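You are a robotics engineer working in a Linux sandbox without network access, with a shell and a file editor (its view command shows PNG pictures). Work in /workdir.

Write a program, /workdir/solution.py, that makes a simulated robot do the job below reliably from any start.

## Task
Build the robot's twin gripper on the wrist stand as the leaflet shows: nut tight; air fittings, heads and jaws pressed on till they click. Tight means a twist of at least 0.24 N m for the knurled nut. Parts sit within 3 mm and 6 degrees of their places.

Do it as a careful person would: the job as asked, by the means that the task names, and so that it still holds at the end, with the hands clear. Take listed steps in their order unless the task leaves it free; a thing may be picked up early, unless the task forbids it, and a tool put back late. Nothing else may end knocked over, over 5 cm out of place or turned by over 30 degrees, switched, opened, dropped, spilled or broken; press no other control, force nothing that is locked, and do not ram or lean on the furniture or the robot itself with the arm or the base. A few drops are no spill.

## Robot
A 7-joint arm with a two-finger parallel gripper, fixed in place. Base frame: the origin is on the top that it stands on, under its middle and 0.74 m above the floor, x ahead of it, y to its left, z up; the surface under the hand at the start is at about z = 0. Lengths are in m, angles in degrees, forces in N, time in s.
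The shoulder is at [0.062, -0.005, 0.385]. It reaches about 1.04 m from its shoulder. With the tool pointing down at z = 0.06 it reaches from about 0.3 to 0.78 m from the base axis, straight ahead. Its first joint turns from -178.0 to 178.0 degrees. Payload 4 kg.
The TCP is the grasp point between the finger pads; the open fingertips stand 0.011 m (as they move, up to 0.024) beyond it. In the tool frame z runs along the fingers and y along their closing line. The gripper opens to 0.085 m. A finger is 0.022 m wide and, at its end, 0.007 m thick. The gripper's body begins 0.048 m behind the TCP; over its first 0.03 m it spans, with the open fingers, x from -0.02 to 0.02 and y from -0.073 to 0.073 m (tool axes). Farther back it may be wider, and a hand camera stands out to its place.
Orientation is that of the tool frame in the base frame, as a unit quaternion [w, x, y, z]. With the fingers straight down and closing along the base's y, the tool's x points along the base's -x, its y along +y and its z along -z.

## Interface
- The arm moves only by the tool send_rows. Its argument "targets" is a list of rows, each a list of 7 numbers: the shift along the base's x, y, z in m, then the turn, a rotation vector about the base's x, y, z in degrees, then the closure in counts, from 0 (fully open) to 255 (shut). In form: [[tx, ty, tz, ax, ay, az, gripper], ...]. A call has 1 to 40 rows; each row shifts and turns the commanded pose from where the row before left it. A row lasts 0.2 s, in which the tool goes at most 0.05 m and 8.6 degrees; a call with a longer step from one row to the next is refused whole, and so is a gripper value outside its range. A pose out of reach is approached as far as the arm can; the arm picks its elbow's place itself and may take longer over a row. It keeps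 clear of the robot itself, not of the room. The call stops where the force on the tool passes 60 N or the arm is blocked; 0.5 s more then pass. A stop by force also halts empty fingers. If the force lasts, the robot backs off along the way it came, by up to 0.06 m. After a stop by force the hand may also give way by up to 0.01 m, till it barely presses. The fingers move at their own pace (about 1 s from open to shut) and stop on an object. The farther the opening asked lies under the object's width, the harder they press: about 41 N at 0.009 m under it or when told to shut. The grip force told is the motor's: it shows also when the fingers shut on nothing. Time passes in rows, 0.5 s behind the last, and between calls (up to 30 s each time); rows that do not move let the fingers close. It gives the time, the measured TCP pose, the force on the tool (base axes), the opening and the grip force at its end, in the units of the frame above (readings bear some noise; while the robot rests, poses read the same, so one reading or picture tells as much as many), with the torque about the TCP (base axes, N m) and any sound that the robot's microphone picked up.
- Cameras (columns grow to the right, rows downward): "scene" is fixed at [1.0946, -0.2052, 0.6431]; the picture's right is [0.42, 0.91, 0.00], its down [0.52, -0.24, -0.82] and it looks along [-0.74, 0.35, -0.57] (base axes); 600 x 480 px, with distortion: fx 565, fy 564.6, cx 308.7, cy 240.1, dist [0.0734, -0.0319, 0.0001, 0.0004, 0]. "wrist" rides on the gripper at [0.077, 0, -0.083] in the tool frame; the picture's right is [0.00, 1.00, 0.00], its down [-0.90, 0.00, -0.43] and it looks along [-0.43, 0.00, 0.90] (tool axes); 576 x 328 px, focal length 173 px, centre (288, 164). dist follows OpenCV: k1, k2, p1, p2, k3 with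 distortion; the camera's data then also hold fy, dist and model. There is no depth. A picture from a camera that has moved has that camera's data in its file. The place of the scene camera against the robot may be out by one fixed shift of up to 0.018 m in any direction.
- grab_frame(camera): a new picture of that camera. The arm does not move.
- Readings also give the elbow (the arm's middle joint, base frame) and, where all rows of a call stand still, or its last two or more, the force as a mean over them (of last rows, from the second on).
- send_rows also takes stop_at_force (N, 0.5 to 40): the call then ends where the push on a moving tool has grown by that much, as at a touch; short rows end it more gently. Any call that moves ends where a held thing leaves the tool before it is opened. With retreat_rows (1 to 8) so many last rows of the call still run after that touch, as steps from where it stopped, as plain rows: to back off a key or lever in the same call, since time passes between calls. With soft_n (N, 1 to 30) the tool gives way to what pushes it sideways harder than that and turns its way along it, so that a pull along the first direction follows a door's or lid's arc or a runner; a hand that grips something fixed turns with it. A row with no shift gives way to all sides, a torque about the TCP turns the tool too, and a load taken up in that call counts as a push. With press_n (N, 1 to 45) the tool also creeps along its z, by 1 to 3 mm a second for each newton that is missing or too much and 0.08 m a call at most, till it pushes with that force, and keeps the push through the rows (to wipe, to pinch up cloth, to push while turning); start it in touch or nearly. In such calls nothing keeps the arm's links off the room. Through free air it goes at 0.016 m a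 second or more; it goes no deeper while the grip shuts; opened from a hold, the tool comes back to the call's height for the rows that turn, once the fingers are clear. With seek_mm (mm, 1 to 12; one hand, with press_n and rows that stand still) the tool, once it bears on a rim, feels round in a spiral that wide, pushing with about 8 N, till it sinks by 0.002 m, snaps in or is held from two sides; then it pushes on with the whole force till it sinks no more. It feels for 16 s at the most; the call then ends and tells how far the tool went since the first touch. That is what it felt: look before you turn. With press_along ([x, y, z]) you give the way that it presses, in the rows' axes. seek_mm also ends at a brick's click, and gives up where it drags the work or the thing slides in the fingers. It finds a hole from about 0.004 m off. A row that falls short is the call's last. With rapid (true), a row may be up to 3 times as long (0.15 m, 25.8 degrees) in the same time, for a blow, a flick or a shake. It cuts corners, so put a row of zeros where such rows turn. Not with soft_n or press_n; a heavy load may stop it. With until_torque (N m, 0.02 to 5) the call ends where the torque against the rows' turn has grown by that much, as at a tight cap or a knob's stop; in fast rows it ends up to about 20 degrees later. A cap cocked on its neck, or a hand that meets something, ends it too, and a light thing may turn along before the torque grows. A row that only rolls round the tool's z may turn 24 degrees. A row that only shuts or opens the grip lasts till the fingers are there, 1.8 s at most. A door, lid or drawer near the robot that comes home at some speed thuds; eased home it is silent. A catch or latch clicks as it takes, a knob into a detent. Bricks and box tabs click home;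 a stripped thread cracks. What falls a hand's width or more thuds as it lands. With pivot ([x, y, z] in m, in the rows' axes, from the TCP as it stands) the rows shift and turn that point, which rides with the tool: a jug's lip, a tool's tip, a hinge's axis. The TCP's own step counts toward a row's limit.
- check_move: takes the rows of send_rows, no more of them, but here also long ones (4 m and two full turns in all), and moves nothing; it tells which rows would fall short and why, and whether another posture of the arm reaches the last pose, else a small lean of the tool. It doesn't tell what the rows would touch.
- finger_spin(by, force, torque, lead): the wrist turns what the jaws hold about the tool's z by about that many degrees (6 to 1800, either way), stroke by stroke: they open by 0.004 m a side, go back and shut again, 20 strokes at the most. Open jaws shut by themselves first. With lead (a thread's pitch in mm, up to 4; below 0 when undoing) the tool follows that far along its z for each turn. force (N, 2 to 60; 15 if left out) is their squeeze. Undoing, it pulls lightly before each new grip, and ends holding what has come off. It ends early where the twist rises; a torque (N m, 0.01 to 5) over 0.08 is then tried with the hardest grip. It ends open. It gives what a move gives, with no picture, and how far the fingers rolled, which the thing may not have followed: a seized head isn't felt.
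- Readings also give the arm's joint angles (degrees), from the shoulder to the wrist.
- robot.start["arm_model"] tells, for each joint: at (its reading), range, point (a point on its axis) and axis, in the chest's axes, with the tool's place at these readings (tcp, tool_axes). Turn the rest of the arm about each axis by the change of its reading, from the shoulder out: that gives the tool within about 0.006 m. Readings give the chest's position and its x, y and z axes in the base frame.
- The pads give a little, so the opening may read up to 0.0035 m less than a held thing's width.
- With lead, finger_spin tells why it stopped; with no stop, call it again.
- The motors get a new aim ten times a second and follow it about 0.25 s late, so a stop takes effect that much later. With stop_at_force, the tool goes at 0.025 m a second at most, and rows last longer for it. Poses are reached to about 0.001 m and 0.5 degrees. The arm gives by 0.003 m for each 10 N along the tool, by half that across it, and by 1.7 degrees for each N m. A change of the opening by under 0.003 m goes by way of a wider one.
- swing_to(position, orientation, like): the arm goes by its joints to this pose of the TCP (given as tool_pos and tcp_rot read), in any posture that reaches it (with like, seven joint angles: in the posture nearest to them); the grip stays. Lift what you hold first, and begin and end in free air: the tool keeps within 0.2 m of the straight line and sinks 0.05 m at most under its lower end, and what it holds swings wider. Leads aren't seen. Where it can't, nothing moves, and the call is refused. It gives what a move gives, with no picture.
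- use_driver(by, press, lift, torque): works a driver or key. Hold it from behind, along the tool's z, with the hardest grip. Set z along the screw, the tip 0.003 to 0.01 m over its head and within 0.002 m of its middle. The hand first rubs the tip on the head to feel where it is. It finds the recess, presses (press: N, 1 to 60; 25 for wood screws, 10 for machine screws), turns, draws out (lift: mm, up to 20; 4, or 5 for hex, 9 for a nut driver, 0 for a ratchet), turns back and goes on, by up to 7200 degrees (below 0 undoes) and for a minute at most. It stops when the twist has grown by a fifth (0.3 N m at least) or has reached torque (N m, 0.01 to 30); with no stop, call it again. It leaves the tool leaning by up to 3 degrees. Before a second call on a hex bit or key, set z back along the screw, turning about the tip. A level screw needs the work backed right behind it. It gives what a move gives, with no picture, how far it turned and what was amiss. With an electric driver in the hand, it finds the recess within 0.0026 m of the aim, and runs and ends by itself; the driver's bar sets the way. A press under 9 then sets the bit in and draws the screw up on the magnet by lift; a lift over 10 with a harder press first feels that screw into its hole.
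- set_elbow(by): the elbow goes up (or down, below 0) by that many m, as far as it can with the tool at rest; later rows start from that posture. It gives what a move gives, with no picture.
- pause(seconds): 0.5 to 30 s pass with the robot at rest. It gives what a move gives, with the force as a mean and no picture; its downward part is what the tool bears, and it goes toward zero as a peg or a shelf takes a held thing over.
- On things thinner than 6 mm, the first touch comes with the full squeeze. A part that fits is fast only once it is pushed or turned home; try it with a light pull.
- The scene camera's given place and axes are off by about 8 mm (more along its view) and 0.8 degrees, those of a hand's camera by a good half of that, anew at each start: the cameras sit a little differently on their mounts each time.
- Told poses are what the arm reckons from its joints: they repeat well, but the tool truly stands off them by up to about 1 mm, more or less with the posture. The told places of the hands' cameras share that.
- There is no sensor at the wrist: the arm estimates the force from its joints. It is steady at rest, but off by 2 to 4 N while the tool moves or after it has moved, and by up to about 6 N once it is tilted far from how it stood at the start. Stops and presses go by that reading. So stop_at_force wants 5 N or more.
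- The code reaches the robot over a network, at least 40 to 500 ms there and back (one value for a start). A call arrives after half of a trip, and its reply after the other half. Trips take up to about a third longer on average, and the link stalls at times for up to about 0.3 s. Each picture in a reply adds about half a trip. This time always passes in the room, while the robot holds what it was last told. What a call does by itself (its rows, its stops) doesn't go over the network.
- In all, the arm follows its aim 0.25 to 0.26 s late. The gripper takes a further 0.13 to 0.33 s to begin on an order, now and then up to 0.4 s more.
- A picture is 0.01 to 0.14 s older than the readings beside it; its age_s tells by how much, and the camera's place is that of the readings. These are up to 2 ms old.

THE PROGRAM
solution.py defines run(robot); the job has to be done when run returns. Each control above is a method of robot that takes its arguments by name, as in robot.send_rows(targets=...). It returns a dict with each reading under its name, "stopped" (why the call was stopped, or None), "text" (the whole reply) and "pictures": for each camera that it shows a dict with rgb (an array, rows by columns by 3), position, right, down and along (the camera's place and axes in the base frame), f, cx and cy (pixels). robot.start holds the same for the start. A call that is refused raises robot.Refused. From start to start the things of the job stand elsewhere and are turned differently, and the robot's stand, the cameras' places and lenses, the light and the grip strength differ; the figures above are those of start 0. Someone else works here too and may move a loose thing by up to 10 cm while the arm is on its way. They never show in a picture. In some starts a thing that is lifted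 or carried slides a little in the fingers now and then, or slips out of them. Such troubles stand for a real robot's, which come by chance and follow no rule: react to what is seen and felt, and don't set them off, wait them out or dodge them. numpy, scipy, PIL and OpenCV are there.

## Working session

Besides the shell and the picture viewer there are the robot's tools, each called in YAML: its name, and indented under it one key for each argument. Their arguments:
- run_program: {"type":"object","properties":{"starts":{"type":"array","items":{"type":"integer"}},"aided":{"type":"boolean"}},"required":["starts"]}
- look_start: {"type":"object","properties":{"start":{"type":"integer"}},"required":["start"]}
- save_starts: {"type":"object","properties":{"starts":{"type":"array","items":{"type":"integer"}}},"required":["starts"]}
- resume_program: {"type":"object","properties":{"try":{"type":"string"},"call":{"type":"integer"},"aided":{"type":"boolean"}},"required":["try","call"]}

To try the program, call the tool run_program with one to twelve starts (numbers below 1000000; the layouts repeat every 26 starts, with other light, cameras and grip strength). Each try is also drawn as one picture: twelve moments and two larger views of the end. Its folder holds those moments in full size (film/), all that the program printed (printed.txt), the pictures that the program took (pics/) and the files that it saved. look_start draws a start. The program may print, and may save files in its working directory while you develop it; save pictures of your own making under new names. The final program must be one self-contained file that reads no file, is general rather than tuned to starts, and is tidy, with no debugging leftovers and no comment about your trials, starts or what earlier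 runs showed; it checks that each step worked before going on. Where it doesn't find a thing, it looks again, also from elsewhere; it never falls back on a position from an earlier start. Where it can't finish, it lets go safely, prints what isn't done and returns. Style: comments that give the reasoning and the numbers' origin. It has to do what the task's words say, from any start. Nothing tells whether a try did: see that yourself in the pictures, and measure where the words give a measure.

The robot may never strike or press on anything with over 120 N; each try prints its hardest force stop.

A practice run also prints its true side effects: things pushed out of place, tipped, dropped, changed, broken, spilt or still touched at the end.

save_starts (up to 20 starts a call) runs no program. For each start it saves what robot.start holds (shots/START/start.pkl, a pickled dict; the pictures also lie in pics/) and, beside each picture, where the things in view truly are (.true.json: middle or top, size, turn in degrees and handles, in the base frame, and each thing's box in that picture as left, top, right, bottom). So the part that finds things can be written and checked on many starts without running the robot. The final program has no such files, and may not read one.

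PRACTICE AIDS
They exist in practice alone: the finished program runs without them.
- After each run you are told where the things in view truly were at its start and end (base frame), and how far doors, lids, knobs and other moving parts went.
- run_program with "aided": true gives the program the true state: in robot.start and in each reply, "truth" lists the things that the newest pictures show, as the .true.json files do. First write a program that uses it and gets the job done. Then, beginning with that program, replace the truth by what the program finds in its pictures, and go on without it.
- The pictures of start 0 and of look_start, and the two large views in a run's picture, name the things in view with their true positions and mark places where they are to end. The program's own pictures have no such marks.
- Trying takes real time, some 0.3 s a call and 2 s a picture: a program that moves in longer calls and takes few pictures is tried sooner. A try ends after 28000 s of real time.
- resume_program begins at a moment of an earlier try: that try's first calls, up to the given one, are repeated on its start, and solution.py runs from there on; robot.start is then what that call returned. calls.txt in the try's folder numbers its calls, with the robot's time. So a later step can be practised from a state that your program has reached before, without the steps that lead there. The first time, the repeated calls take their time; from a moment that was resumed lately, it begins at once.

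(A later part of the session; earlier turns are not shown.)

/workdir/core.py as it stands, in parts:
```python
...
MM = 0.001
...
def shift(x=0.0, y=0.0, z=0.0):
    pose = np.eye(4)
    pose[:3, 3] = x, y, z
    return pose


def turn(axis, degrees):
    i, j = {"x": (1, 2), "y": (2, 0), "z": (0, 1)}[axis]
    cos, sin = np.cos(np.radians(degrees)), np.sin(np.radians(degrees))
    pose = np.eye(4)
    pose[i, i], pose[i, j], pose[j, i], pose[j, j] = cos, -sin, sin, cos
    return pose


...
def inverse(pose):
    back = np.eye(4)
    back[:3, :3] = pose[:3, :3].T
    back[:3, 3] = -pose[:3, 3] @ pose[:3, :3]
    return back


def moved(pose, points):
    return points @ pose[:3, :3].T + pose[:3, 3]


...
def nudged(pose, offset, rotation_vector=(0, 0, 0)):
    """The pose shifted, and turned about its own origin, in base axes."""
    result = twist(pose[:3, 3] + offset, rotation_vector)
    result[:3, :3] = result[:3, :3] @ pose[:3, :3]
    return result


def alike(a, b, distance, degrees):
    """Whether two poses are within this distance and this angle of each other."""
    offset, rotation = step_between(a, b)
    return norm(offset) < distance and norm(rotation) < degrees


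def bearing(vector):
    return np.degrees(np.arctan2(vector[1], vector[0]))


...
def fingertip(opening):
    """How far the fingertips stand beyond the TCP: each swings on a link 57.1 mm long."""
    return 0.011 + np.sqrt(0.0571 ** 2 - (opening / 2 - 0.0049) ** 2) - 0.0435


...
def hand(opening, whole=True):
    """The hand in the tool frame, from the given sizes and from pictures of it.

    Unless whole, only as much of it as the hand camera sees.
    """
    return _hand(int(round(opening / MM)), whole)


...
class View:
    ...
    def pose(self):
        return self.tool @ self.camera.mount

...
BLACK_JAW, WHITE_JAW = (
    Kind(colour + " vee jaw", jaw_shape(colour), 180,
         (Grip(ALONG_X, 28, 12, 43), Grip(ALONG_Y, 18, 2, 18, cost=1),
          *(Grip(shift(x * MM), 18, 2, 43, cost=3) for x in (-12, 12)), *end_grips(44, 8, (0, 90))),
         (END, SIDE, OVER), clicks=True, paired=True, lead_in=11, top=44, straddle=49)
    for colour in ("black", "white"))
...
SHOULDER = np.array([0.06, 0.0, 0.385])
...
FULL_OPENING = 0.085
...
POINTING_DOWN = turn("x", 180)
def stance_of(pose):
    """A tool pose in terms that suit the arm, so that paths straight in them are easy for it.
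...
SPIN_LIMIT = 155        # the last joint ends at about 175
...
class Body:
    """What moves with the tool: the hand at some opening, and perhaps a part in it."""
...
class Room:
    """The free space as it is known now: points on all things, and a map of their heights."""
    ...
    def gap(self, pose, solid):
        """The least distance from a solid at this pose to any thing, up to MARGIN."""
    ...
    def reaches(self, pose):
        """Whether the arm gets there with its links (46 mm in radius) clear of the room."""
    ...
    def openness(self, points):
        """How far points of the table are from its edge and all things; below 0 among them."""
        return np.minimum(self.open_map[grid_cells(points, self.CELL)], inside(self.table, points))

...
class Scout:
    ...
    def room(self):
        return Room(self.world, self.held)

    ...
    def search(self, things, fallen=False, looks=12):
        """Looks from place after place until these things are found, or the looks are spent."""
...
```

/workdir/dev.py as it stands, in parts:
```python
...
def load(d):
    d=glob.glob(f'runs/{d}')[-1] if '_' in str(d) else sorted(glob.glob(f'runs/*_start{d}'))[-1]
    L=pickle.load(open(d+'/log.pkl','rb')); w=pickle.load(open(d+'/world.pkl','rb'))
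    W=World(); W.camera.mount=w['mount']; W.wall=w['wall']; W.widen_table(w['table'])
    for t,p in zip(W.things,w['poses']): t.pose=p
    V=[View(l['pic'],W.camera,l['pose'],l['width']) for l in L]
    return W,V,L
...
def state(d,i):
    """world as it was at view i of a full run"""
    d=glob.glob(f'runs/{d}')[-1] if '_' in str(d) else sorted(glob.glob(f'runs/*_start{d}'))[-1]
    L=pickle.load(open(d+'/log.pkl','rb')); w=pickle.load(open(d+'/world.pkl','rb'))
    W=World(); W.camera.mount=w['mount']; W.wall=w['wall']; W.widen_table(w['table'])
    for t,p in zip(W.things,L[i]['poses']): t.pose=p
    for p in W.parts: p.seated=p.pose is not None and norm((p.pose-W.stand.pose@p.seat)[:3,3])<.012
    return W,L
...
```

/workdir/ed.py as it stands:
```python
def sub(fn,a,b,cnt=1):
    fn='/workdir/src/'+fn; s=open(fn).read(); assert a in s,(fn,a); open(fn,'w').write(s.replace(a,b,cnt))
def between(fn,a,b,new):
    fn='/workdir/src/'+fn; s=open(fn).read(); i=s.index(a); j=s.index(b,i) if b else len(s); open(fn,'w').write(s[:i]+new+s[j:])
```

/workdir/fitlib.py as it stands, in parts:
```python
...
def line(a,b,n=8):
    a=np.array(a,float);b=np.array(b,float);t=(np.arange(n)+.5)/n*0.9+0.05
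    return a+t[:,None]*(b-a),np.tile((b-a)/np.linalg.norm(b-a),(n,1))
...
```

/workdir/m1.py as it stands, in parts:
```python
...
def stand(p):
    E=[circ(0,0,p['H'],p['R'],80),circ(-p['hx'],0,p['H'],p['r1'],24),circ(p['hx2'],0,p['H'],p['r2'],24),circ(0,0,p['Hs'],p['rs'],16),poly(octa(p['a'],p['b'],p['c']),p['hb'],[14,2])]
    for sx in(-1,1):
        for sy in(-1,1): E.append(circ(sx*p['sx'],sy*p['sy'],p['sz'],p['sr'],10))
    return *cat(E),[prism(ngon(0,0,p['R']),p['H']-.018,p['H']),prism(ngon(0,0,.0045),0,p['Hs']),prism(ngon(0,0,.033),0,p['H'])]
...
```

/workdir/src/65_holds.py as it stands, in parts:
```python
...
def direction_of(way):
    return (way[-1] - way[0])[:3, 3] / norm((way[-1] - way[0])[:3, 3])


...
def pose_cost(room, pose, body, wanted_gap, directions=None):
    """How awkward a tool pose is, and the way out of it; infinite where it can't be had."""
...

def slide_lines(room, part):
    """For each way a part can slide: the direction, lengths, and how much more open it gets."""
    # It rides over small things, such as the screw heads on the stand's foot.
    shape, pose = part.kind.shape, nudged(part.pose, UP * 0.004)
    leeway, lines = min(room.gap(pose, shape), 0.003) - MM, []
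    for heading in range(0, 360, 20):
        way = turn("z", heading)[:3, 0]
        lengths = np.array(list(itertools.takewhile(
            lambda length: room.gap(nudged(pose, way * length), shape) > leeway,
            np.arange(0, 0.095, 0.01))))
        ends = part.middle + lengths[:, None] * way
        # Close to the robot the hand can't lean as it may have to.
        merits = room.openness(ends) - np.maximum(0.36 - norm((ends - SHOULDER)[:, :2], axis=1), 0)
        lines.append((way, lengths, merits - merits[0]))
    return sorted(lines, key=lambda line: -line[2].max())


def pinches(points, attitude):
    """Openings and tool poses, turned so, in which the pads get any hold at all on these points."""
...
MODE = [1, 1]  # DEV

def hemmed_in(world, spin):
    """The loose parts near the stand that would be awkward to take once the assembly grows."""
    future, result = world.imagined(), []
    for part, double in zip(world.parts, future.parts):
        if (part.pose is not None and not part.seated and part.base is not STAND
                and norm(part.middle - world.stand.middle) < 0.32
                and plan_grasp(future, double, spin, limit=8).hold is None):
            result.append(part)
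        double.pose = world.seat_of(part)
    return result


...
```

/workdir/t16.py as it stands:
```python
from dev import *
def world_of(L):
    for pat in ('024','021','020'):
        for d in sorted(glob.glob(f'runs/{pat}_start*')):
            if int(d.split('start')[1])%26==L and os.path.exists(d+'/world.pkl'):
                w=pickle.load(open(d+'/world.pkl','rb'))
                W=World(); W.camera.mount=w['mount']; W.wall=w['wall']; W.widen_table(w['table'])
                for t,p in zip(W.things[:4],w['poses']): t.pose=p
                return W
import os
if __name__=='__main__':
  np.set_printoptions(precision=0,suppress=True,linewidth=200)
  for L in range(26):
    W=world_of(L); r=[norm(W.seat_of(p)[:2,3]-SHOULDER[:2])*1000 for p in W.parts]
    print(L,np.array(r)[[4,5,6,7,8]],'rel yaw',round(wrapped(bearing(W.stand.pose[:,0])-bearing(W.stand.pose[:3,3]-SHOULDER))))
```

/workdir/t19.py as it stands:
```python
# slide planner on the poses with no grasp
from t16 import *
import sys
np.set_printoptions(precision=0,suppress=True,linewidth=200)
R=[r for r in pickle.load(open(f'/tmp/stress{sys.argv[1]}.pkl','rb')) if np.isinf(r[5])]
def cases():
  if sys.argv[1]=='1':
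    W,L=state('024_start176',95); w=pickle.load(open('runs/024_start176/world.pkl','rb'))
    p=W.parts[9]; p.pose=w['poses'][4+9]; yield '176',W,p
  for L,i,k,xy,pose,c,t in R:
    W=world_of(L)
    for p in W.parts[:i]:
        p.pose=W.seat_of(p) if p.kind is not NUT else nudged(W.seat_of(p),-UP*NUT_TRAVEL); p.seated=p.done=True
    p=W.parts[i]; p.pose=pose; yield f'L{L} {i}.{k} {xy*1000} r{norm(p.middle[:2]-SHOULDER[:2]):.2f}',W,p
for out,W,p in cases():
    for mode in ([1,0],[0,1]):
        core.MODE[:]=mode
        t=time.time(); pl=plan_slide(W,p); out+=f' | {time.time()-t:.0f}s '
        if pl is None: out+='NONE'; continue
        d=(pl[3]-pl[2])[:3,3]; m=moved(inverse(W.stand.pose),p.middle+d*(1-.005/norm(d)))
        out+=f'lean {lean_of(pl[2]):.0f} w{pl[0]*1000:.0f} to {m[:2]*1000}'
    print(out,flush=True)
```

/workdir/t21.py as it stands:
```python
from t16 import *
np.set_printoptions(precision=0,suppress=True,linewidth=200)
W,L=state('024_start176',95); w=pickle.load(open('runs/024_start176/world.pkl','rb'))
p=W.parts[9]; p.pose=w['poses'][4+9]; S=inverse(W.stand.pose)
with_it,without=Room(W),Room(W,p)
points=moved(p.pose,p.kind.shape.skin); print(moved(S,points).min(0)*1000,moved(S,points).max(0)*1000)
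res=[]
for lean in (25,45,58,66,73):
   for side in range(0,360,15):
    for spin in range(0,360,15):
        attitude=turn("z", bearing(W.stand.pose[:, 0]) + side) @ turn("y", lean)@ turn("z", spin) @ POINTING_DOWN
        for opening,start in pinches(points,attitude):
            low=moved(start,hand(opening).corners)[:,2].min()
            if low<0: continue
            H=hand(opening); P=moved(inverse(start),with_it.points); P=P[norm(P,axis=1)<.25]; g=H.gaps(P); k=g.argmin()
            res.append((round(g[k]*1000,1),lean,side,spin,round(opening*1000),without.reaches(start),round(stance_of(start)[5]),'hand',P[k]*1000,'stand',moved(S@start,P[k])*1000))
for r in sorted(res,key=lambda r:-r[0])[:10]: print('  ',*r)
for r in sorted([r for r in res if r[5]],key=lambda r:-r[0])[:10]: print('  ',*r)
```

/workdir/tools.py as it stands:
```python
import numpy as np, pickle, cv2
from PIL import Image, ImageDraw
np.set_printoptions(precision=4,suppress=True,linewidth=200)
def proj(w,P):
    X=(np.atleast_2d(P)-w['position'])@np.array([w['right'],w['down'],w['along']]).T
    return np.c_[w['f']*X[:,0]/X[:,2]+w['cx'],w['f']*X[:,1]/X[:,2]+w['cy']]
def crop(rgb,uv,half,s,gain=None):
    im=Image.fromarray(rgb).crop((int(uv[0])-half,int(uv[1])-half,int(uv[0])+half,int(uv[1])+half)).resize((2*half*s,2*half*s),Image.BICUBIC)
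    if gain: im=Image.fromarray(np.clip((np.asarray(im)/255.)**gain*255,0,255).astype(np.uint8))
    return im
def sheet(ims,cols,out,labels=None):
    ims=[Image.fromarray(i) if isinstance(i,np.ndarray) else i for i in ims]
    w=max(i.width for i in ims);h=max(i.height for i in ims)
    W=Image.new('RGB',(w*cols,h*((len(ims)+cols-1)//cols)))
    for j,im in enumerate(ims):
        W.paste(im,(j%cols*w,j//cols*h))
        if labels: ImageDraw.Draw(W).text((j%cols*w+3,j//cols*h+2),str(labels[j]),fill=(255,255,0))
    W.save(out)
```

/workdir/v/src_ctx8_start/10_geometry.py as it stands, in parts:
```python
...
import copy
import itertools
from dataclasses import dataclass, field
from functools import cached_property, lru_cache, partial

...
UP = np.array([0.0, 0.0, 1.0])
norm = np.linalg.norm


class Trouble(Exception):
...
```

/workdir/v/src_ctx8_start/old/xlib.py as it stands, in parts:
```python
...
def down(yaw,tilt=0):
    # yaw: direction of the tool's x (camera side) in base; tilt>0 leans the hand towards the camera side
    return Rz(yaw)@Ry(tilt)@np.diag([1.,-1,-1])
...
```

View /tmp/a.png

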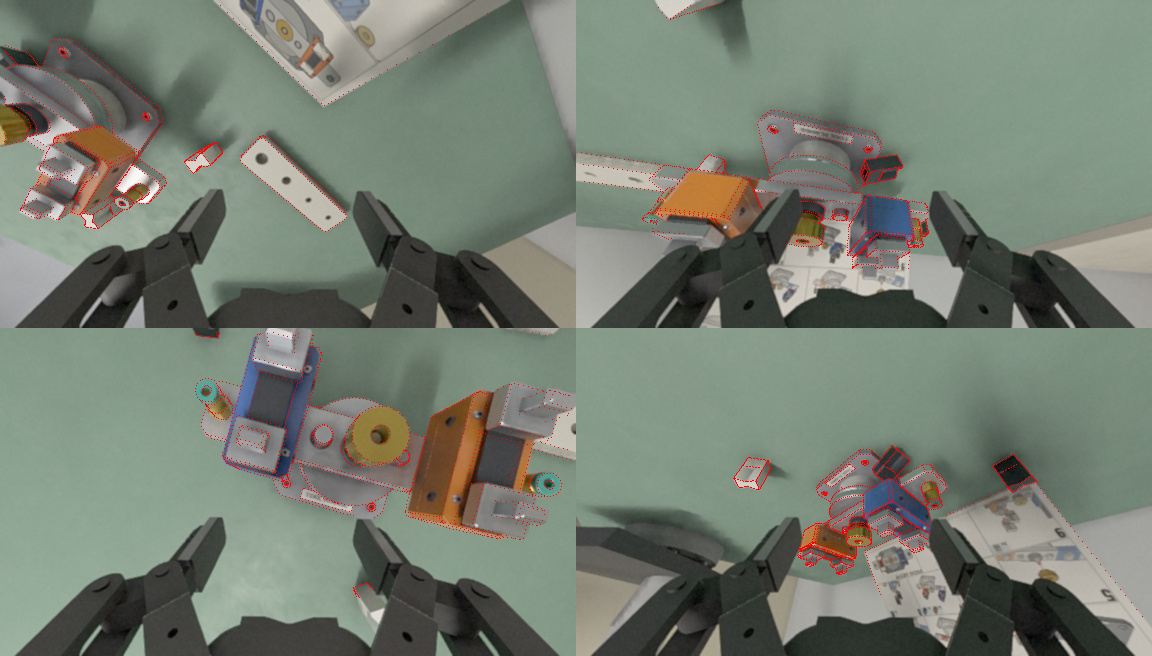

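```bash
cd /workdir && export OMP_NUM_THREADS=1 && sed -i 's/g=H.gaps(P); k=g.argmin()/g=H.gaps(P); hi=g.min(1).argmin(); g=g[hi]; k=g.argmin()/; s/.hand.,P\[k\]\*1000/"piece",hi,P[k]*1000/' t21.py && sed -n '/^class Solid/,/^class Shape/p' src/20_shapes.py && python t21.py
```

```text
class Solid:
    """A union of convex pieces, each given by its corners in mm."""

    def __init__(self, pieces):
        self.hulls = [ConvexHull(np.array(piece) * MM) for piece in pieces]
        faces = [np.unique(hull.equations.round(7), axis=0) for hull in self.hulls]
        self.planes = np.vstack(faces).astype(np.float32)
        self.first = np.cumsum([0] + [len(f) for f in faces[:-1]])
        self.corners = np.vstack([hull.points for hull in self.hulls])
        self.middle = (self.corners.min(0) + self.corners.max(0)) / 2
        self.radius = norm(self.corners - self.middle, axis=1).max()

    def heights(self, points):
        """How far each point (columns) lies above each face (rows)."""
        return self.planes[:, :3] @ points.T.astype(np.float32) + self.planes[:, 3:]

    def gaps(self, points):
        """Distance of each point from each piece: below 0 inside, too small near corners."""
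        return np.maximum.reduceat(self.heights(points), self.first)

    def hides(self, points, eye):
        """Whether the line from each point to the eye runs through a piece."""
        # The pieces are shrunk a little, so that a face doesn't hide its own points.
        start = self.heights(points) + 0.3 * MM
        fall = start - (self.heights(eye[None]) + 0.3 * MM)
        crossing = start / np.where(np.abs(fall) < 1e-9, 1e-9, fall)
        enter = np.maximum.reduceat(np.where(fall > -1e-9, crossing, 0), self.first)
        leave = np.minimum.reduceat(np.where(fall <= -1e-9, crossing, 1), self.first)
        return (np.maximum(enter, 0) < np.minimum(leave, 1)).any(0)


class Shape(Solid):
[-98. -28.  -0.] [-50.   2.  33.]
   4.4 66 225 195 62 False -125 piece 3 [14. 40. 23.] stand [-40. -25.  42.]
   2.4 66 210 195 58 False -136 piece 2 [ 22. -21. -40.] stand [-127.  -12.   60.]
   1.7 66 195 195 53 False -146 piece 2 [ 21. -20. -41.] stand [-127.    0.   60.]
   0.5 58 240 195 62 False -113 piece 3 [10. 41. 11.] stand [-40. -25.  42.]
   0.5 66 225 195 62 False -125 piece 3 [11. 40. 15.] stand [-40. -25.  42.]
   0.3 66 240 195 62 False -114 piece 3 [11. 39. 16.] stand [-41. -22.  42.]
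   0.2 66 195 180 47 False -161 piece 2 [ 20. -18. -45.] stand [-127.   -9.   60.]
   0.0 66 180 195 45 False -156 piece 2 [ 20. -19. -45.] stand [-127.   12.   60.]
   -0.4 58 225 195 62 False -124 piece 2 [ 18. -25. -38.] stand [-124.  -19.   60.]
   -0.8 66 210 195 58 False -135 piece 2 [ 19. -21. -47.] stand [-127.  -12.   60.]
   -1.6 58 270 180 58 True -103 piece 3 [-9. 37. 13.] stand [-38. -20.  10.]
   -2.1 66 255 195 60 True -103 piece 3 [ 9. 38. 10.] stand [-42. -19.  42.]
   -2.1 66 270 180 58 True -105 piece 3 [-9. 37. 12.] stand [-38. -20.  10.]
   -2.2 58 255 180 62 True -116 piece 3 [-7. 36. 16.] stand [-40. -25.  10.]
   -2.2 58 255 195 59 True -101 piece 3 [ 9. 38.  7.] stand [-42. -19.  42.]
   -2.6 66 255 180 62 True -118 piece 3 [-7. 36. 15.] stand [-40. -25.  10.]
   -3.1 66 270 165 58 True -120 piece 3 [-6. 35. 13.] stand [-40. -14.  10.]
   -3.5 45 255 0 62 True 68 piece 6 [-35.   5. -64.] stand [-87. -42.  97.]
   -3.5 45 255 180 62 True -112 piece 6 [ 35.  -5. -64.] stand [-87. -42.  97.]
   -3.5 45 270 165 60 True -114 piece 6 [ 34. -19. -64.] stand [-83. -42. 103.]
```

```bash
cd /workdir && export OMP_NUM_THREADS=1 && python - <<'E'
from ed import *
between('65_holds.py','def pinches(','MODE = ','''def pinch_round(points, attitude, floor):
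    """An opening and a tool pose, turned so, in which the pads get some hold on these points."""
    opening = np.ptp(points @ attitude[:3, 1]) + 0.007
    tips = shift(*(points.min(0) + points.max(0)) / 2) @ attitude @ shift(z=0.004)
    tips[2, 3] = max(tips[2, 3], floor + np.abs(attitude[2, :2]) @ (0.011, opening / 2 + 0.007))
    x, y, z = moved(inverse(tips), points).T
    # Unless they cover its widest stretch, they would squeeze it out.
    covered = y[(np.abs(x) < 0.011) & (z < 0) & (z > -0.028)]
    if opening < FULL_OPENING and len(covered) and np.ptp(covered) > 0.8 * np.ptp(y):
        return opening, tips @ shift(0, (y.min() + y.max()) / 2, -fingertip(opening))
    return None, None


def push_behind(points, attitude, floor, way):
    """The tool pose, turned so, in which shut fingers are 5 mm behind these points, low down."""
    tips = moved(attitude, hand(0).corners[hand(0).corners[:, 2] > 0.02])
    middle = (points.min(0) + points.max(0)) / 2
    middle[2] = max(middle[2] - 0.008, floor) - tips[:, 2].min()
    behind = (points @ way).min() - (tips @ way).max() - 0.005
    return shift(*middle + way * (behind - middle @ way)) @ attitude


def plan_slide(world, part):
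    """How to drag or push a part that no grasp fits into the open; None if there is no way.

    Returns the opening, the way in, and the tool's first and last pose.
    """
    with_it, without, best = Room(world), Room(world, part), (0.004, None)
    points, lines = moved(part.pose, part.kind.shape.skin), slide_lines(without, part)
    # The fingertips go just above what it rests on, or above the stand's foot beside it.
    floors = {points[:, 2].min() + 0.004, max(points[:, 2].min(), 0.01) + 0.004}
    for floor, lean, side, spin in itertools.product(
            floors, (0, 25, 45, 58, 66, 73), range(0, 360, 30), range(0, 360, 30)):
        attitude = (turn("z", bearing(world.stand.pose[:, 0]) + side) @ turn("y", lean)
                    @ turn("z", spin) @ POINTING_DOWN)
        options = [(*pinch_round(points, attitude, floor), lines)] * MODE[0]
        # Shut fingers that lean far over it would only press it down.
        options += [(0, push_behind(points, attitude, floor, line[0]), [line]) for line in lines
                    if line[0] @ attitude[:3, 2] > -0.55 and line[2].max() > best[0]] * MODE[1]
        for opening, start, its_lines in options if lean or not side else ():
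            def is_free(pose):
                return without.reaches(pose) and without.gap(pose, hand(opening)) > MM

            if start is None or not is_free(start):
                continue
            cost = lean / 6000 + sum(0.02 for tried in part.tries if alike(tried, start, 0.02, 30))
            for way, lengths, gains in its_lines:
                ends = (nudged(start, way * (length + 0.005)) for length in lengths)
                ends = list(itertools.takewhile(is_free, ends)) if gains.max() - cost > best[0] else []
                merits = gains[:len(ends)] - cost
                if merits.max(initial=0) > best[0]:
                    way_in = pose_cost(with_it, start, Body(opening), 0.003)[1]
                    if way_in is None:
                        break
                    best = merits.max(), (opening, direction_of(way_in), start, ends[merits.argmax()])
    return best[1]


''')
E
./build.sh src/t_full.py; (timeout 575 python t19.py 1 > /tmp/s1.txt 2>&1 & timeout 575 python t19.py 2 > /tmp/s2.txt 2>&1 & wait); cat /tmp/s1.txt /tmp/s2.txt
```

```text
176 | 7s NONE | 105s NONE
L17 9.2 [-54. -13.] r0.35 | 3s NONE | 34s NONE
L18 9.3 [-146. -118.] r0.09 | 3s lean 45 w50 to [-204.  -49.] | 16s lean 66 w0 to [ -87. -128.]
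L23 8.0 [-94. -55.] r0.40 | 2s lean 45 w56 to [-146. -129.] | 52s lean 25 w0 to [-144.  -51.]
L6 10.2 [60. 28.] r0.48 | 4s NONE | 55s NONE
L13 9.1 [49. -0.] r0.42 | 2s NONE | 43s NONE
L7 8.3 [-160.   -6.] r0.27 | 3s lean 25 w66 to [-175.   83.] | 23s lean 73 w0 to [-175.   83.]
L6 7.1 [195. -24.] r0.58 | 4s NONE | 4s lean 0 w0 to [246. -98.]
L2 10.1 [-91. -56.] r0.24 | 3s lean 45 w59 to [ -46. -133.] | 32s lean 66 w0 to [-106.   33.]
L8 7.3 [-132.   30.] r0.34 | 3s lean 25 w75 to [-148.  118.] | 30s lean 45 w0 to [-87. 108.]
L0 6.0 [57. 16.] r0.49 | 4s NONE | 25s NONE
L22 11.1 [-190.  -86.] r0.16 | 1s lean 25 w53 to [-112. -131.] | 10s lean 45 w0 to [-159. -171.]
L15 10.3 [-113.   -1.] r0.33 | 5s lean 45 w40 to [-158.   77.] | 69s lean 66 w0 to [-108.   29.]
L4 7.1 [-156.  -14.] r0.28 | 2s lean 25 w84 to [-148.   75.] | 10s lean 45 w0 to [-148.   75.]
L5 8.1 [-140.  -18.] r0.30 | 3s lean 58 w63 to [-156.   71.] | 41s lean 66 w0 to [-185.   60.]
L9 5.0 [-62.   3.] r0.59 | 3s NONE | 26s NONE
L15 7.3 [145. -16.] r0.54 | 3s lean 45 w73 to [229. -47.] | 33s lean 25 w0 to [ 129. -105.]
L25 0.1 [-46. -14.] r0.58 | 1s NONE | 7s NONE
L16 7.0 [-123.   13.] r0.65 | 5s NONE | 56s lean 45 w0 to [-148.   -5.]
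L12 7.1 [-124.   -7.] r0.32 | 5s NONE | 35s lean 66 w0 to [-113.   52.]
L17 10.1 [-89. -21.] r0.32 | 3s NONE | 45s NONE
L11 4.1 [-112.  -12.] r0.26 | 4s lean 58 w38 to [-97.  77.] | 27s lean 66 w0 to [-104.   37.]
L14 8.1 [-166.  -24.] r0.62 | 3s lean 25 w81 to [-189. -111.] | 26s lean 66 w0 to [-255.  -16.]
L12 7.1 [125. -46.] r0.56 | 5s NONE | 24s lean 25 w0 to [215. -46.]
L3 8.1 [-142.   84.] r0.21 | 4s NONE | 3s lean 25 w0 to [-57. 115.]
L4 10.2 [-61.  -1.] r0.36 | 3s NONE | 25s lean 73 w0 to [-69.  28.]
L11 8.1 [-42.  90.] r0.38 | 1s lean 25 w84 to [-117.  117.] | 1s lean 0 w0 to [-117.  117.]
L25 9.2 [-4. 46.] r0.52 | 3s lean 25 w58 to [ 41. 124.] | 34s NONE
L23 1.0 [37. 12.] r0.50 | 1s NONE | 0s NONE
L9 8.0 [-139.  -22.] r0.67 | 4s NONE | 57s lean 66 w0 to [-182.   20.]
```

```bash
cd /workdir && export OMP_NUM_THREADS=1 && python - <<'E'
from ed import *
sub('65_holds.py','''        lines.append((way, lengths, merits - merits[0]))''','''        # Even where it is no more open, it may lie better.
        lines.append((way, lengths, merits - merits[0] + lengths / 5))''')
sub('65_holds.py','''            cost = lean / 6000 + sum''','''            cost = lean / 20000 + sum''')
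sub('65_holds.py','Room(world, part), (0.004, None)','Room(world, part), (0, None)')
E
./build.sh src/t_full.py; (timeout 575 python t19.py 1 > /tmp/s1.txt 2>&1 & timeout 575 python t19.py 2 > /tmp/s2.txt 2>&1 & wait); cat /tmp/s1.txt /tmp/s2.txt | grep -E "NONE.*NONE|176|\[-89|\[-54|\[60|\[49|\[57|\[-62|\[-46"
```

```text
176 | 7s NONE | 89s lean 66 w0 to [-78.  27.]
L17 9.2 [-54. -13.] r0.35 | 3s NONE | 34s NONE
L6 10.2 [60. 28.] r0.48 | 4s NONE | 70s NONE
L13 9.1 [49. -0.] r0.42 | 3s NONE | 48s lean 66 w0 to [46. 19.]
L0 6.0 [57. 16.] r0.49 | 4s NONE | 32s NONE
L9 5.0 [-62.   3.] r0.59 | 3s NONE | 27s NONE
L25 0.1 [-46. -14.] r0.58 | 1s NONE | 6s lean 45 w0 to [-48.  -4.]
L17 10.1 [-89. -21.] r0.32 | 4s NONE | 76s lean 45 w0 to [-89.   9.]
L23 1.0 [37. 12.] r0.50 | 1s NONE | 1s NONE
```

```bash
cd /workdir && echo '{"cap":2500,"resume":"/workdir/runs/024_start176/world.pkl"}' > cfg.json && tail -2 runs/024_start176/calls.txt
```

```text
481 1062.5 s send_rows
482 1062.6 s grab_frame
```

resume_program:
  try: "024_start176"
  call: 482
  aided: true

```text
start 176: the program ran to its end; ended at 1214 s after 52 calls; force stops 1, the hardest at 62 N; side effects: none; picture: runs/025_start176/film.png
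truly, at the start (base frame, m): thick dowel middle [0.561, -0.124, 0.016], turned 115.0 degrees; thin dowel middle [0.505, 0.142, 0.016], turned -121.0 degrees; carrier bar middle [0.773, 0.531, 0.011], turned -102.0 degrees; thick washer middle [0.404, 0.17, 0.005], turned 24.0 degrees; knurled nut middle [0.613, 0.342, 0.011], turned 143.0 degrees; air fitting middle [0.462, 0.328, 0.019], turned -3.0 degrees; air fitting middle [0.645, 0.207, 0.019], turned 28.0 degrees; blue gripper head middle [0.578, 0.398, 0.028], turned -52.0 degrees; black vee jaw middle [0.653, 0.378, 0.022], turned 145.0 degrees; black vee jaw middle [0.745, 0.306, 0.022], turned 53.0 degrees; orange gripper head middle [0.2, 0.148, 0.028], turned 129.0 degrees; white vee jaw middle [0.468, 0.116, 0.022], turned 117.0 degrees; white vee jaw middle [0.37, 0.3, 0.022], turned 170.0 degrees; dowel holder middle [0.41, -0.014, 0.008], turned -135.0 degrees; leaflet middle [0.742, 0.055, 0.133], turned -130.0 degrees
truly, at the end (base frame, m): thick dowel middle [0.549, 0.273, 0.063], turned -147.0 degrees; thin dowel middle [0.505, 0.229, 0.063], turned -106.0 degrees; carrier bar middle [0.527, 0.251, 0.071], turned -135.0 degrees; thick washer middle [0.527, 0.252, 0.077], turned 41.0 degrees; knurled nut middle [0.527, 0.251, 0.093], turned 114.0 degrees; air fitting middle [0.607, 0.332, 0.081], turned -7.0 degrees; air fitting middle [0.448, 0.171, 0.081], turned -148.0 degrees; blue gripper head middle [0.576, 0.301, 0.1], turned -135.0 degrees; black vee jaw middle [0.6, 0.298, 0.014], turned 146.0 degrees; black vee jaw middle [0.46, 0.42, 0.022], turned 90.0 degrees; orange gripper head middle [0.479, 0.202, 0.101], turned 46.0 degrees; white vee jaw middle [0.37, 0.3, 0.022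], turned 170.0 degrees; dowel holder middle [0.41, -0.014, 0.008], turned -135.0 degrees
Trying again: the black vee jaw was hemmed in.
Trying again: the black vee jaw was hemmed in.
FAIL Stuck('there is no way to get at the black vee jaw where it is')
calls 534 t 1214 cpu 288 seated 9 catches 4 unheard 0
```

```bash
cd /workdir && export OMP_NUM_THREADS=1 && cut -c1-220 runs/025_start176/log.txt | head -30; python - <<'E'
from dev import *
np.set_printoptions(precision=0,suppress=True,linewidth=200)
w=pickle.load(open('runs/025_start176/world.pkl','rb')); S=inverse(w['poses'][2]); P=S@w['poses'][13]; print(P[:3,:3]*100, moved(P,BLACK_JAW.shape.middle)*1000)
E
```

```text
[482 0s] STEP black vee jaw cpu 2
[493 1113s] slid black vee jaw 0 [0. 0. 0.]
[494 1117s] PRINT Trying again: the black vee jaw was hemmed in.
[515 1152s] recovered v3 black vee jaw 0 (array([588.9, 279. ,  18.7]), 'up', [0.05, 0.98, -0.19], 'flat', np.False_, 'err', (array([ 0.6, -0.9,  0.4]), 0.5)) cpu 132
[522 1193s] confirm v4 black vee jaw [745.3 305.8   0.1] moved [-0.3 -0.7  0. ] err (array([-0. , -0.9,  0. ]), 0.5) cost 7.5 lean 20 spin -68 seat False w28 off0 pitch 0
[525 1199s] closed 28.0 None F [-0.6  0.6 -2.8]
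[526 1199s] grasped v5 [-0.1  0.4 -0.5] 0.41 err (array([0.4, 0.1, 0.2]), 0.5)
[530 1206s] held v6 [0.  0.1 0.1] 0.71  [-0.2  0.1 -0.1] 0.73 err (array([-0.1,  0.3, -0.3]), -0.1)
[532 1211s]   * send_rows {'stop_at_force': 8} stopped in row 12: the force on the tool changed by as much as was asked; the commanded pose now lies on the row's line, as far along as the tool got None
[532 1211s] push [-0.6 -0.2 -0.2] aim [ 0.   0.  -0.2] F [-1.   0.4 -3.7]  28.0
[534 1214s] PRINT Trying again: the black vee jaw was hemmed in.
[534 1214s] FAIL Traceback (most recent call last):
  File "solution.py", line 2621, in run
    s.assemble()
    ~~~~~~~~~~^^
  File "solution.py", line 2509, in assemble
    self.fit(part)
    ~~~~~~~~^^^^^^
  File "solution.py", line 2461, in fit
    self.take(part, aside)
    ~~~~~~~~~^^^^^^^^^^^^^
  File "solution.py", line 2142, in take
    self.make_room(part, aside)
    ~~~~~~~~~~~~~~^^^^^^^^^^^^^
  File "solution.py", line 2162, in make_room
    self.slide(part)
    ~~~~~~~~~~^^^^^^
  File "solution.py", line 2167, in slide
    raise Stuck(f"there is no way to get at the {part.kind.name} where it is")
<run_path>.Stuck: there is no way to get at the black vee jaw where it is
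[[ 20. -20. -96.]
 [-98.   1. -21.]
 [  5.  98. -19.]] [-85.  20.  14.]
```

View /workdir/runs/025_start176/film.png

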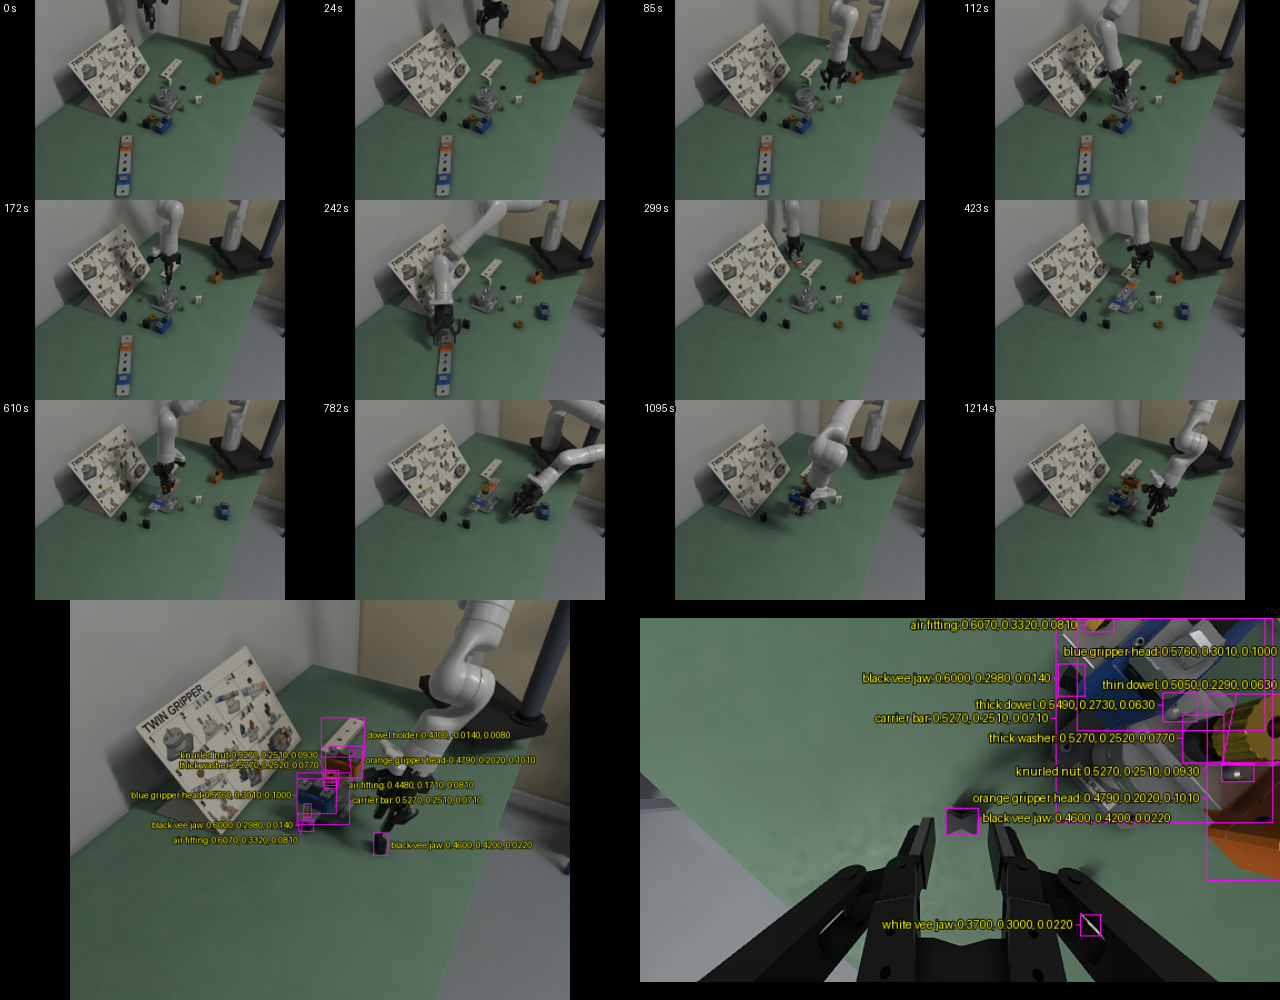

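```bash
cd /workdir && export OMP_NUM_THREADS=1 && python - <<'E'
from dev import *
import re
for d in sorted(glob.glob('runs/02[014]_*')):
    try: lines=open(d+'/log.txt').read().split('\n'); w=pickle.load(open(d+'/world.pkl','rb'))
    except: continue
    S=inverse(w['poses'][2]); last=None; pend=None
    for l in lines:
        if m:=re.match(r'\[\d+ (\d+)s\] confirm v\d+ ([a-z ]+?) \[(.*?)\]',l): src=np.array(m[3].split(),float)/1000; name=m[2]
        if m:=re.match(r'\[\d+ (\d+)s\] closed',l): tc=int(m[1])
        if 'slipped' in l and 'PRINT' in l: pend=int(re.match(r'\[\d+ (\d+)s',l)[1])-tc
        if pend is not None and (m:=re.search(r"recovered v\d+ ([a-z ]+?) \d \(array\(\[(.*?)\]\), 'up', \[(.*?)\]",l)):
            p=np.array(m[2].replace(',',' ').split(),float)/1000
            print(d[5:],f'{m[1]:20}',pend,'s from',(moved(S,src)[:2]*1000).round(),'to',(moved(S,p)*1000).round(),'up',m[3]); pend=None
E
```

```text
020_start148 thick dowel          5 s from [265. 264.] to [ 19. 162.   8.] up -1.0, 0.0, 0.0
020_start149 black vee jaw        2 s from [ -6. 130.] to [ -6. 131.   0.] up 0.0, 0.0, 1.0
020_start151 air fitting          4 s from [286. 193.] to [-17.  88.   8.] up -1.0, 0.0, 0.0
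020_start151 blue gripper head    6 s from [ -66. -152.] to [ -61. -116.    0.] up 0.0, 0.0, 1.0
020_start151 blue gripper head    3 s from [ -61. -116.] to [ -58. -117.    0.] up 0.0, 0.0, 1.0
020_start151 black vee jaw        6 s from [-56. -69.] to [-147. -215.    9.] up 0.0, 1.0, 0.0
020_start153 thick dowel          2 s from [ 156. -133.] to [ 146. -122.    8.] up -1.0, 0.0, 0.0
020_start153 thick dowel          3 s from [-203. -199.] to [-217. -155.    8.] up -1.0, 0.0, 0.0
021_start160 orange gripper head  5 s from [  10. -174.] to [  15. -168.    0.] up 0.0, 0.0, 1.0
021_start161 orange gripper head  6 s from [427. -56.] to [296. -53.   0.] up 0.0, 0.0, 1.0
021_start161 white vee jaw        5 s from [ 96. -51.] to [-119.  -76.    9.] up 0.0, 1.0, 0.0
021_start164 air fitting          5 s from [110. -31.] to [ -7. -43.  30.] up 0.72, -0.0, -0.69
024_start168 orange gripper head  7 s from [ 429. -183.] to [ 303. -131.    0.] up 0.0, 0.0, 1.0
024_start171 thick washer         5 s from [ 132. -210.] to [  92. -116.    0.] up 0.0, 0.0, 1.0
024_start171 air fitting          4 s from [   0. -265.] to [   4. -265.    0.] up 0.0, 0.0, 1.0
024_start171 white vee jaw        4 s from [264. 188.] to [245. 174.   0.] up 0.0, 0.0, 1.0
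024_start173 orange gripper head  4 s from [378.  15.] to [382.   7.   0.] up 0.0, 0.0, 1.0
024_start176 air fitting          5 s from [-53. 114.] to [-16.  76.   8.] up -1.0, 0.0, 0.0
024_start176 orange gripper head  6 s from [ 304. -158.] to [ 156. -100.    0.] up 0.0, 0.0, 1.0
024_start176 black vee jaw        5 s from [-179.   -0.] to [-54. -12.  24.] up 0.04, 0.93, -0.36
```

```bash
cd /workdir && export OMP_NUM_THREADS=1 && cat > t21.py <<'E'
from t16 import *
import sys
np.set_printoptions(precision=0,suppress=True,linewidth=200)
W,L=state('024_start176',95); w=pickle.load(open(f'runs/{sys.argv[1]}_start176/world.pkl','rb'))
for t,q in zip(W.things,w['poses']): t.pose=q
p=W.parts[9]; S=inverse(W.stand.pose)
with_it,without=Room(W),Room(W,p)
points=moved(p.pose,p.kind.shape.skin); print(moved(S,points).min(0)*1000,moved(S,points).max(0)*1000,len(with_it.points))
rng=np.random.default_rng(0)
def rate(x):
    lean,side,spin,floor=x
    attitude=turn("z", bearing(W.stand.pose[:, 0]) + side) @ turn("y", lean)@ turn("z", spin) @ POINTING_DOWN
    opening,start=pinch_round(points,attitude,floor)
    if start is None or not without.reaches(start) or abs(stance_of(start)[5])>SPIN_LIMIT: return -1
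    return min(with_it.gap(start,hand(opening)),moved(start,hand(opening).corners)[:,2].min())
t=time.time()
X=rng.uniform([0,0,0,.002],[75,360,360,.02],(4000,4)); r=np.array([rate(x) for x in X]); print(time.time()-t)
for i in np.argsort(-r)[:8]:
    x,b=X[i],r[i]
    for s in np.linspace(1,.2,150):
        y=x+rng.normal(0,s,4)*[5,8,8,.003]; c=rate(y)
        if c>b: x,b=y,c
    print(round(r[i]*1000,1),round(b*1000,1),x*[1,1,1,1000])
print(time.time()-t)
E
python t21.py 024 & python t21.py 025 > /tmp/s2.txt; wait; cat /tmp/s2.txt
```

```text
[-98. -28.  -0.] [-50.   2.  33.] 44104
15.737659931182861
-5.4 0.4 [ 50. 253.   8.   5.]
-5.4 0.5 [ 49. 250.   8.   3.]
-5.4 2.0 [ 53. 245. 189.   3.]
-7.1 0.7 [ 50. 245.  12.   3.]
-7.3 2.2 [ 67. 255. 183.   9.]
-7.6 2.2 [ 64. 254. 182.  10.]
-7.9 2.6 [ 65. 251. 180.  13.]
-7.9 2.2 [ 67. 253. 184.   8.]
24.53244948387146
[-110.    1.    1.] [-60.  38.  28.] 44104
13.404878854751587
-4.7 0.9 [43. 92.  9. 11.]
-5.1 0.9 [ 43.  91. 371.  10.]
-6.1 1.1 [43. 92. 10. 11.]
-6.6 -1.2 [ 44.  90. 173.   3.]
-8.3 0.7 [ 45.  88. 367.  11.]
-9.5 -1.5 [ 44.  91. 353.   1.]
-9.6 1.1 [ 44.  91. 188.  11.]
-10.2 0.7 [ 44.  91. 184.  11.]
18.99527144432068
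```

```bash
cd /workdir && export OMP_NUM_THREADS=1 && python - <<'E'
from ed import *
s=open('src/65_holds.py').read()
i=s.index('def slide_lines'); j=s.index('def hemmed_in(')
open('src/65_holds.py','w').write(s[:i]+s[j:])
open('src/67_slides.py','w').write('''# ------------------------------------------- parts that no proper grasp fits

def slide_lines(room, part):
    """For each way a part can slide, the best first: the direction, lengths, and their gains."""
    # It rides over small things, such as the screw heads on the stand's foot.
    shape, pose = part.kind.shape, nudged(part.pose, UP * 0.004)
    leeway, lines = min(room.gap(pose, shape), 0.003) - MM, []
    for heading in range(0, 360, 20):
        way = turn("z", heading)[:3, 0]
        lengths = np.array(list(itertools.takewhile(
            lambda length: room.gap(nudged(pose, way * length), shape) > leeway,
            np.arange(0, 0.095, 0.01))))
        ends = part.middle + lengths[:, None] * way
        # Close to the robot the hand can't lean as it may have to.
        merits = room.openness(ends) - np.maximum(0.36 - norm((ends - SHOULDER)[:, :2], axis=1), 0)
        # Even where it is no more in the open, it may come to lie better.
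        lines.append((way, lengths, merits - merits[0] + lengths / 5))
    return sorted(lines, key=lambda line: -line[2].max())


def pinch_round(points, attitude, floor):
    """An opening and a tool pose, turned so, in which the pads get some hold on these points."""
    opening = np.ptp(points @ attitude[:3, 1]) + 0.007
    tips = shift(*(points.min(0) + points.max(0)) / 2) @ attitude @ shift(z=0.004)
    tips[2, 3] = max(tips[2, 3], floor + np.abs(attitude[2, :2]) @ (0.011, opening / 2 + 0.007))
    x, y, z = moved(inverse(tips), points).T
    # Unless they cover its widest stretch, they would squeeze it out.
    covered = y[(np.abs(x) < 0.011) & (z < 0) & (z > -0.028)]
    if opening > FULL_OPENING or not len(covered) or np.ptp(covered) < 0.8 * np.ptp(y):
        return None
    return opening, tips @ shift(0, (y.min() + y.max()) / 2, -fingertip(opening))


def push_behind(points, attitude, floor, way):
    """An opening of 0 and a tool pose, turned so, with the fingertips 5 mm behind these points."""
    # Fingers that lean far over a part would only press it down.
    if way @ attitude[:3, 2] < -0.55 or floor > points[:, 2].max() - 0.005:
        return None
    tips = moved(attitude, hand(0).corners[hand(0).corners[:, 2] > 0.02])
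    middle = np.append((points.min(0) + points.max(0))[:2] / 2, floor - tips[:, 2].min())
    behind = (points @ way).min() - (tips @ way).max() - 0.005
    return 0, shift(*middle + way * (behind - middle @ way)) @ attitude


def roomiest(room, part, place, way):
    """The few openings and poses from `place` that leave the hand the most room.

    They are tried at random, and then ever closer around the best. With a `way`, the
    hand also needs room 25 mm further along it.
    """
    points, without = moved(part.pose, part.kind.shape.skin), room[1]
    low, span = np.array([0, 0, 0, points[:, 2].min() + 0.003]), np.array([75, 360, 360, 0.015])
    random = np.random.default_rng(len(part.tries))

    def rated(choice):
        lean, side, spin, floor = np.maximum(choice, low)
        found = place(points, turn("z", side) @ turn("y", lean) @ turn("z", spin) @ POINTING_DOWN,
                      floor)
        if (found is None or not without.reaches(found[1])
                or abs(stance_of(found[1])[5]) > SPIN_LIMIT
                or any(alike(tried, found[1], 0.01, 15) for tried in part.tries)):
            return -1, choice, None
        pose, solid = found[1], hand(found[0])
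        gaps = [room[0].gap(pose, solid), moved(pose, solid.corners)[:, 2].min()]
        if way is not None:
            gaps.append(without.gap(nudged(pose, way * 0.025), solid))
        return min(gaps), choice, found

    trials = map(rated, low + random.random((3000 if way is None else 600, 4)) * span)
    for best in sorted(trials, key=first)[-6 if way is None else -2:]:
        for scale in np.linspace(1, 0.2, 150):
            best = max(best, rated(best[1] + random.normal(0, scale, 4) * (5, 8, 8, 0.003)), key=first)
        if best[0] > 0.5 * MM:
            yield best[2]


def plan_slide(world, part):
    """How to drag or push a part into the open; None if there is no way.

    Returns the opening, the way in, and the tool's first and last pose.
    """
    with_it, without = Room(world), Room(world, part)
    lines, options = slide_lines(without, part), []
    # Dragging comes first, as it takes the part toward where the hand has room.
    means = [(pinch_round, None, lines)] + [(partial(push_behind, way=line[0]), line[0], [line])
                                            for line in lines if line[2].max() > 0.01]
    for place, direction, its_lines in means:
        for opening, start in roomiest((with_it, without), part, place, direction):
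            way_in = pose_cost(with_it, start, Body(opening), 0.3 * MM)[1]
            for way, lengths, gains in its_lines if way_in else ():
                for length, gain in zip(lengths, gains):
                    end = nudged(start, way * (length + 0.005))
                    if not without.reaches(end) or without.gap(end, hand(opening)) < 0:
                        break
                    if gain > 0.005:
                        options.append((gain, (opening, direction_of(way_in), start, end)))
        if options:
            return max(options, key=first)[1]
    return None


''')
sub('10_geometry.py','norm = np.linalg.norm\n','norm = np.linalg.norm\nfirst = operator.itemgetter(0)\n')
sub('10_geometry.py','import itertools\n','import itertools\nimport operator\n')
s=open('t19.py').read().replace('for mode in ([1,0],[0,1]):\n        core.MODE[:]=mode\n','if 1:\n').replace("""    W,L=state('024_start176',95); w=pickle.load(open('runs/024_start176/world.pkl','rb'))
    p=W.parts[9]; p.pose=w['poses'][4+9]; yield '176',W,p""","""   for n in ('024','025'):
    W,L=state('024_start176',95); w=pickle.load(open(f'runs/{n}_start176/world.pkl','rb'))
    for t,q in zip(W.things,w['poses']): t.pose=q
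    yield '176',W,W.parts[9]""")
open('t19.py','w').write(s)
E
grep -n "first" src/[0-9]*.py | grep -v "#\|\"\"\"" | cut -c1-140
./build.sh src/t_full.py; (timeout 570 python t19.py 1 > /tmp/s1.txt 2>&1 & timeout 570 python t19.py 2 > /tmp/s2.txt 2>&1 & wait); cat /tmp/s1.txt /tmp/s2.txt
```

```text
src/10_geometry.py:28:first = operator.itemgetter(0)
src/20_shapes.py:10:        self.first = np.cumsum([0] + [len(f) for f in faces[:-1]])
src/20_shapes.py:21:        return np.maximum.reduceat(self.heights(points), self.first)
src/20_shapes.py:29:        enter = np.maximum.reduceat(np.where(fall > -1e-9, crossing, 0), self.first)
src/20_shapes.py:30:        leave = np.minimum.reduceat(np.where(fall <= -1e-9, crossing, 1), self.first)
src/30_vision.py:65:        for planes, material, (rows, columns) in zip(np.split(shape.planes, shape.first[1:]),
src/40_arm.py:100:        for first in range(0, len(poses), 40):
src/40_arm.py:101:            path = [self.aim] + poses[first:first + 40]
src/50_world.py:65:    map of the ground, and then free to tip as well. At first only a few samples of its
src/60_room.py:80:        part in it nearer than it is at first.
src/67_slides.py:70:    for best in sorted(trials, key=first)[-6 if way is None else -2:]:
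src/67_slides.py:72:            best = max(best, rated(best[1] + random.normal(0, scale, 4) * (5, 8, 8, 0.003)), key=first)
src/67_slides.py:80:    Returns the opening, the way in, and the tool's first and last pose.
src/67_slides.py:98:            return max(options, key=first)[1]
176 | 107s lean 72 w0 to [-91.  23.]
L18 9.3 [-146. -118.] r0.09 | 6s lean 35 w41 to [-204.  -49.]
L23 8.0 [-94. -55.] r0.40 | 8s lean 40 w72 to [-146. -129.]
L5 8.1 [-140.  -18.] r0.30 | 8s lean 63 w69 to [-156.   71.]
L15 7.3 [145. -16.] r0.54 | 7s lean 76 w84 to [229. -47.]
L16 7.0 [-123.   13.] r0.65 | 5s lean 14 w61 to [-213.   20.]
L12 7.1 [-124.   -7.] r0.32 | 3s lean 35 w79 to [-138.   72.]
L17 10.1 [-89. -21.] r0.32 | 21s lean 60 w0 to [-89.  19.]
L11 4.1 [-112.  -12.] r0.26 | 8s lean 70 w42 to [-67. -90.]
L14 8.1 [-166.  -24.] r0.62 | 6s lean 72 w84 to [-239.  -75.]
L12 7.1 [125. -46.] r0.56 | 35s lean 54 w0 to [209. -77.]
L3 8.1 [-142.   84.] r0.21 | 4s lean 50 w73 to [-137.  114.]
L4 10.2 [-61.  -1.] r0.36 | 57s lean 66 w0 to [-67.  18.]
L11 8.1 [-42.  90.] r0.38 | 4s lean 18 w82 to [-127.  120.]
L25 9.2 [-4. 46.] r0.52 | 31s lean 34 w59 to [-73. 104.]
L9 8.0 [-139.  -22.] r0.67 | 8s lean 11 w75 to [-101. -103.]
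```

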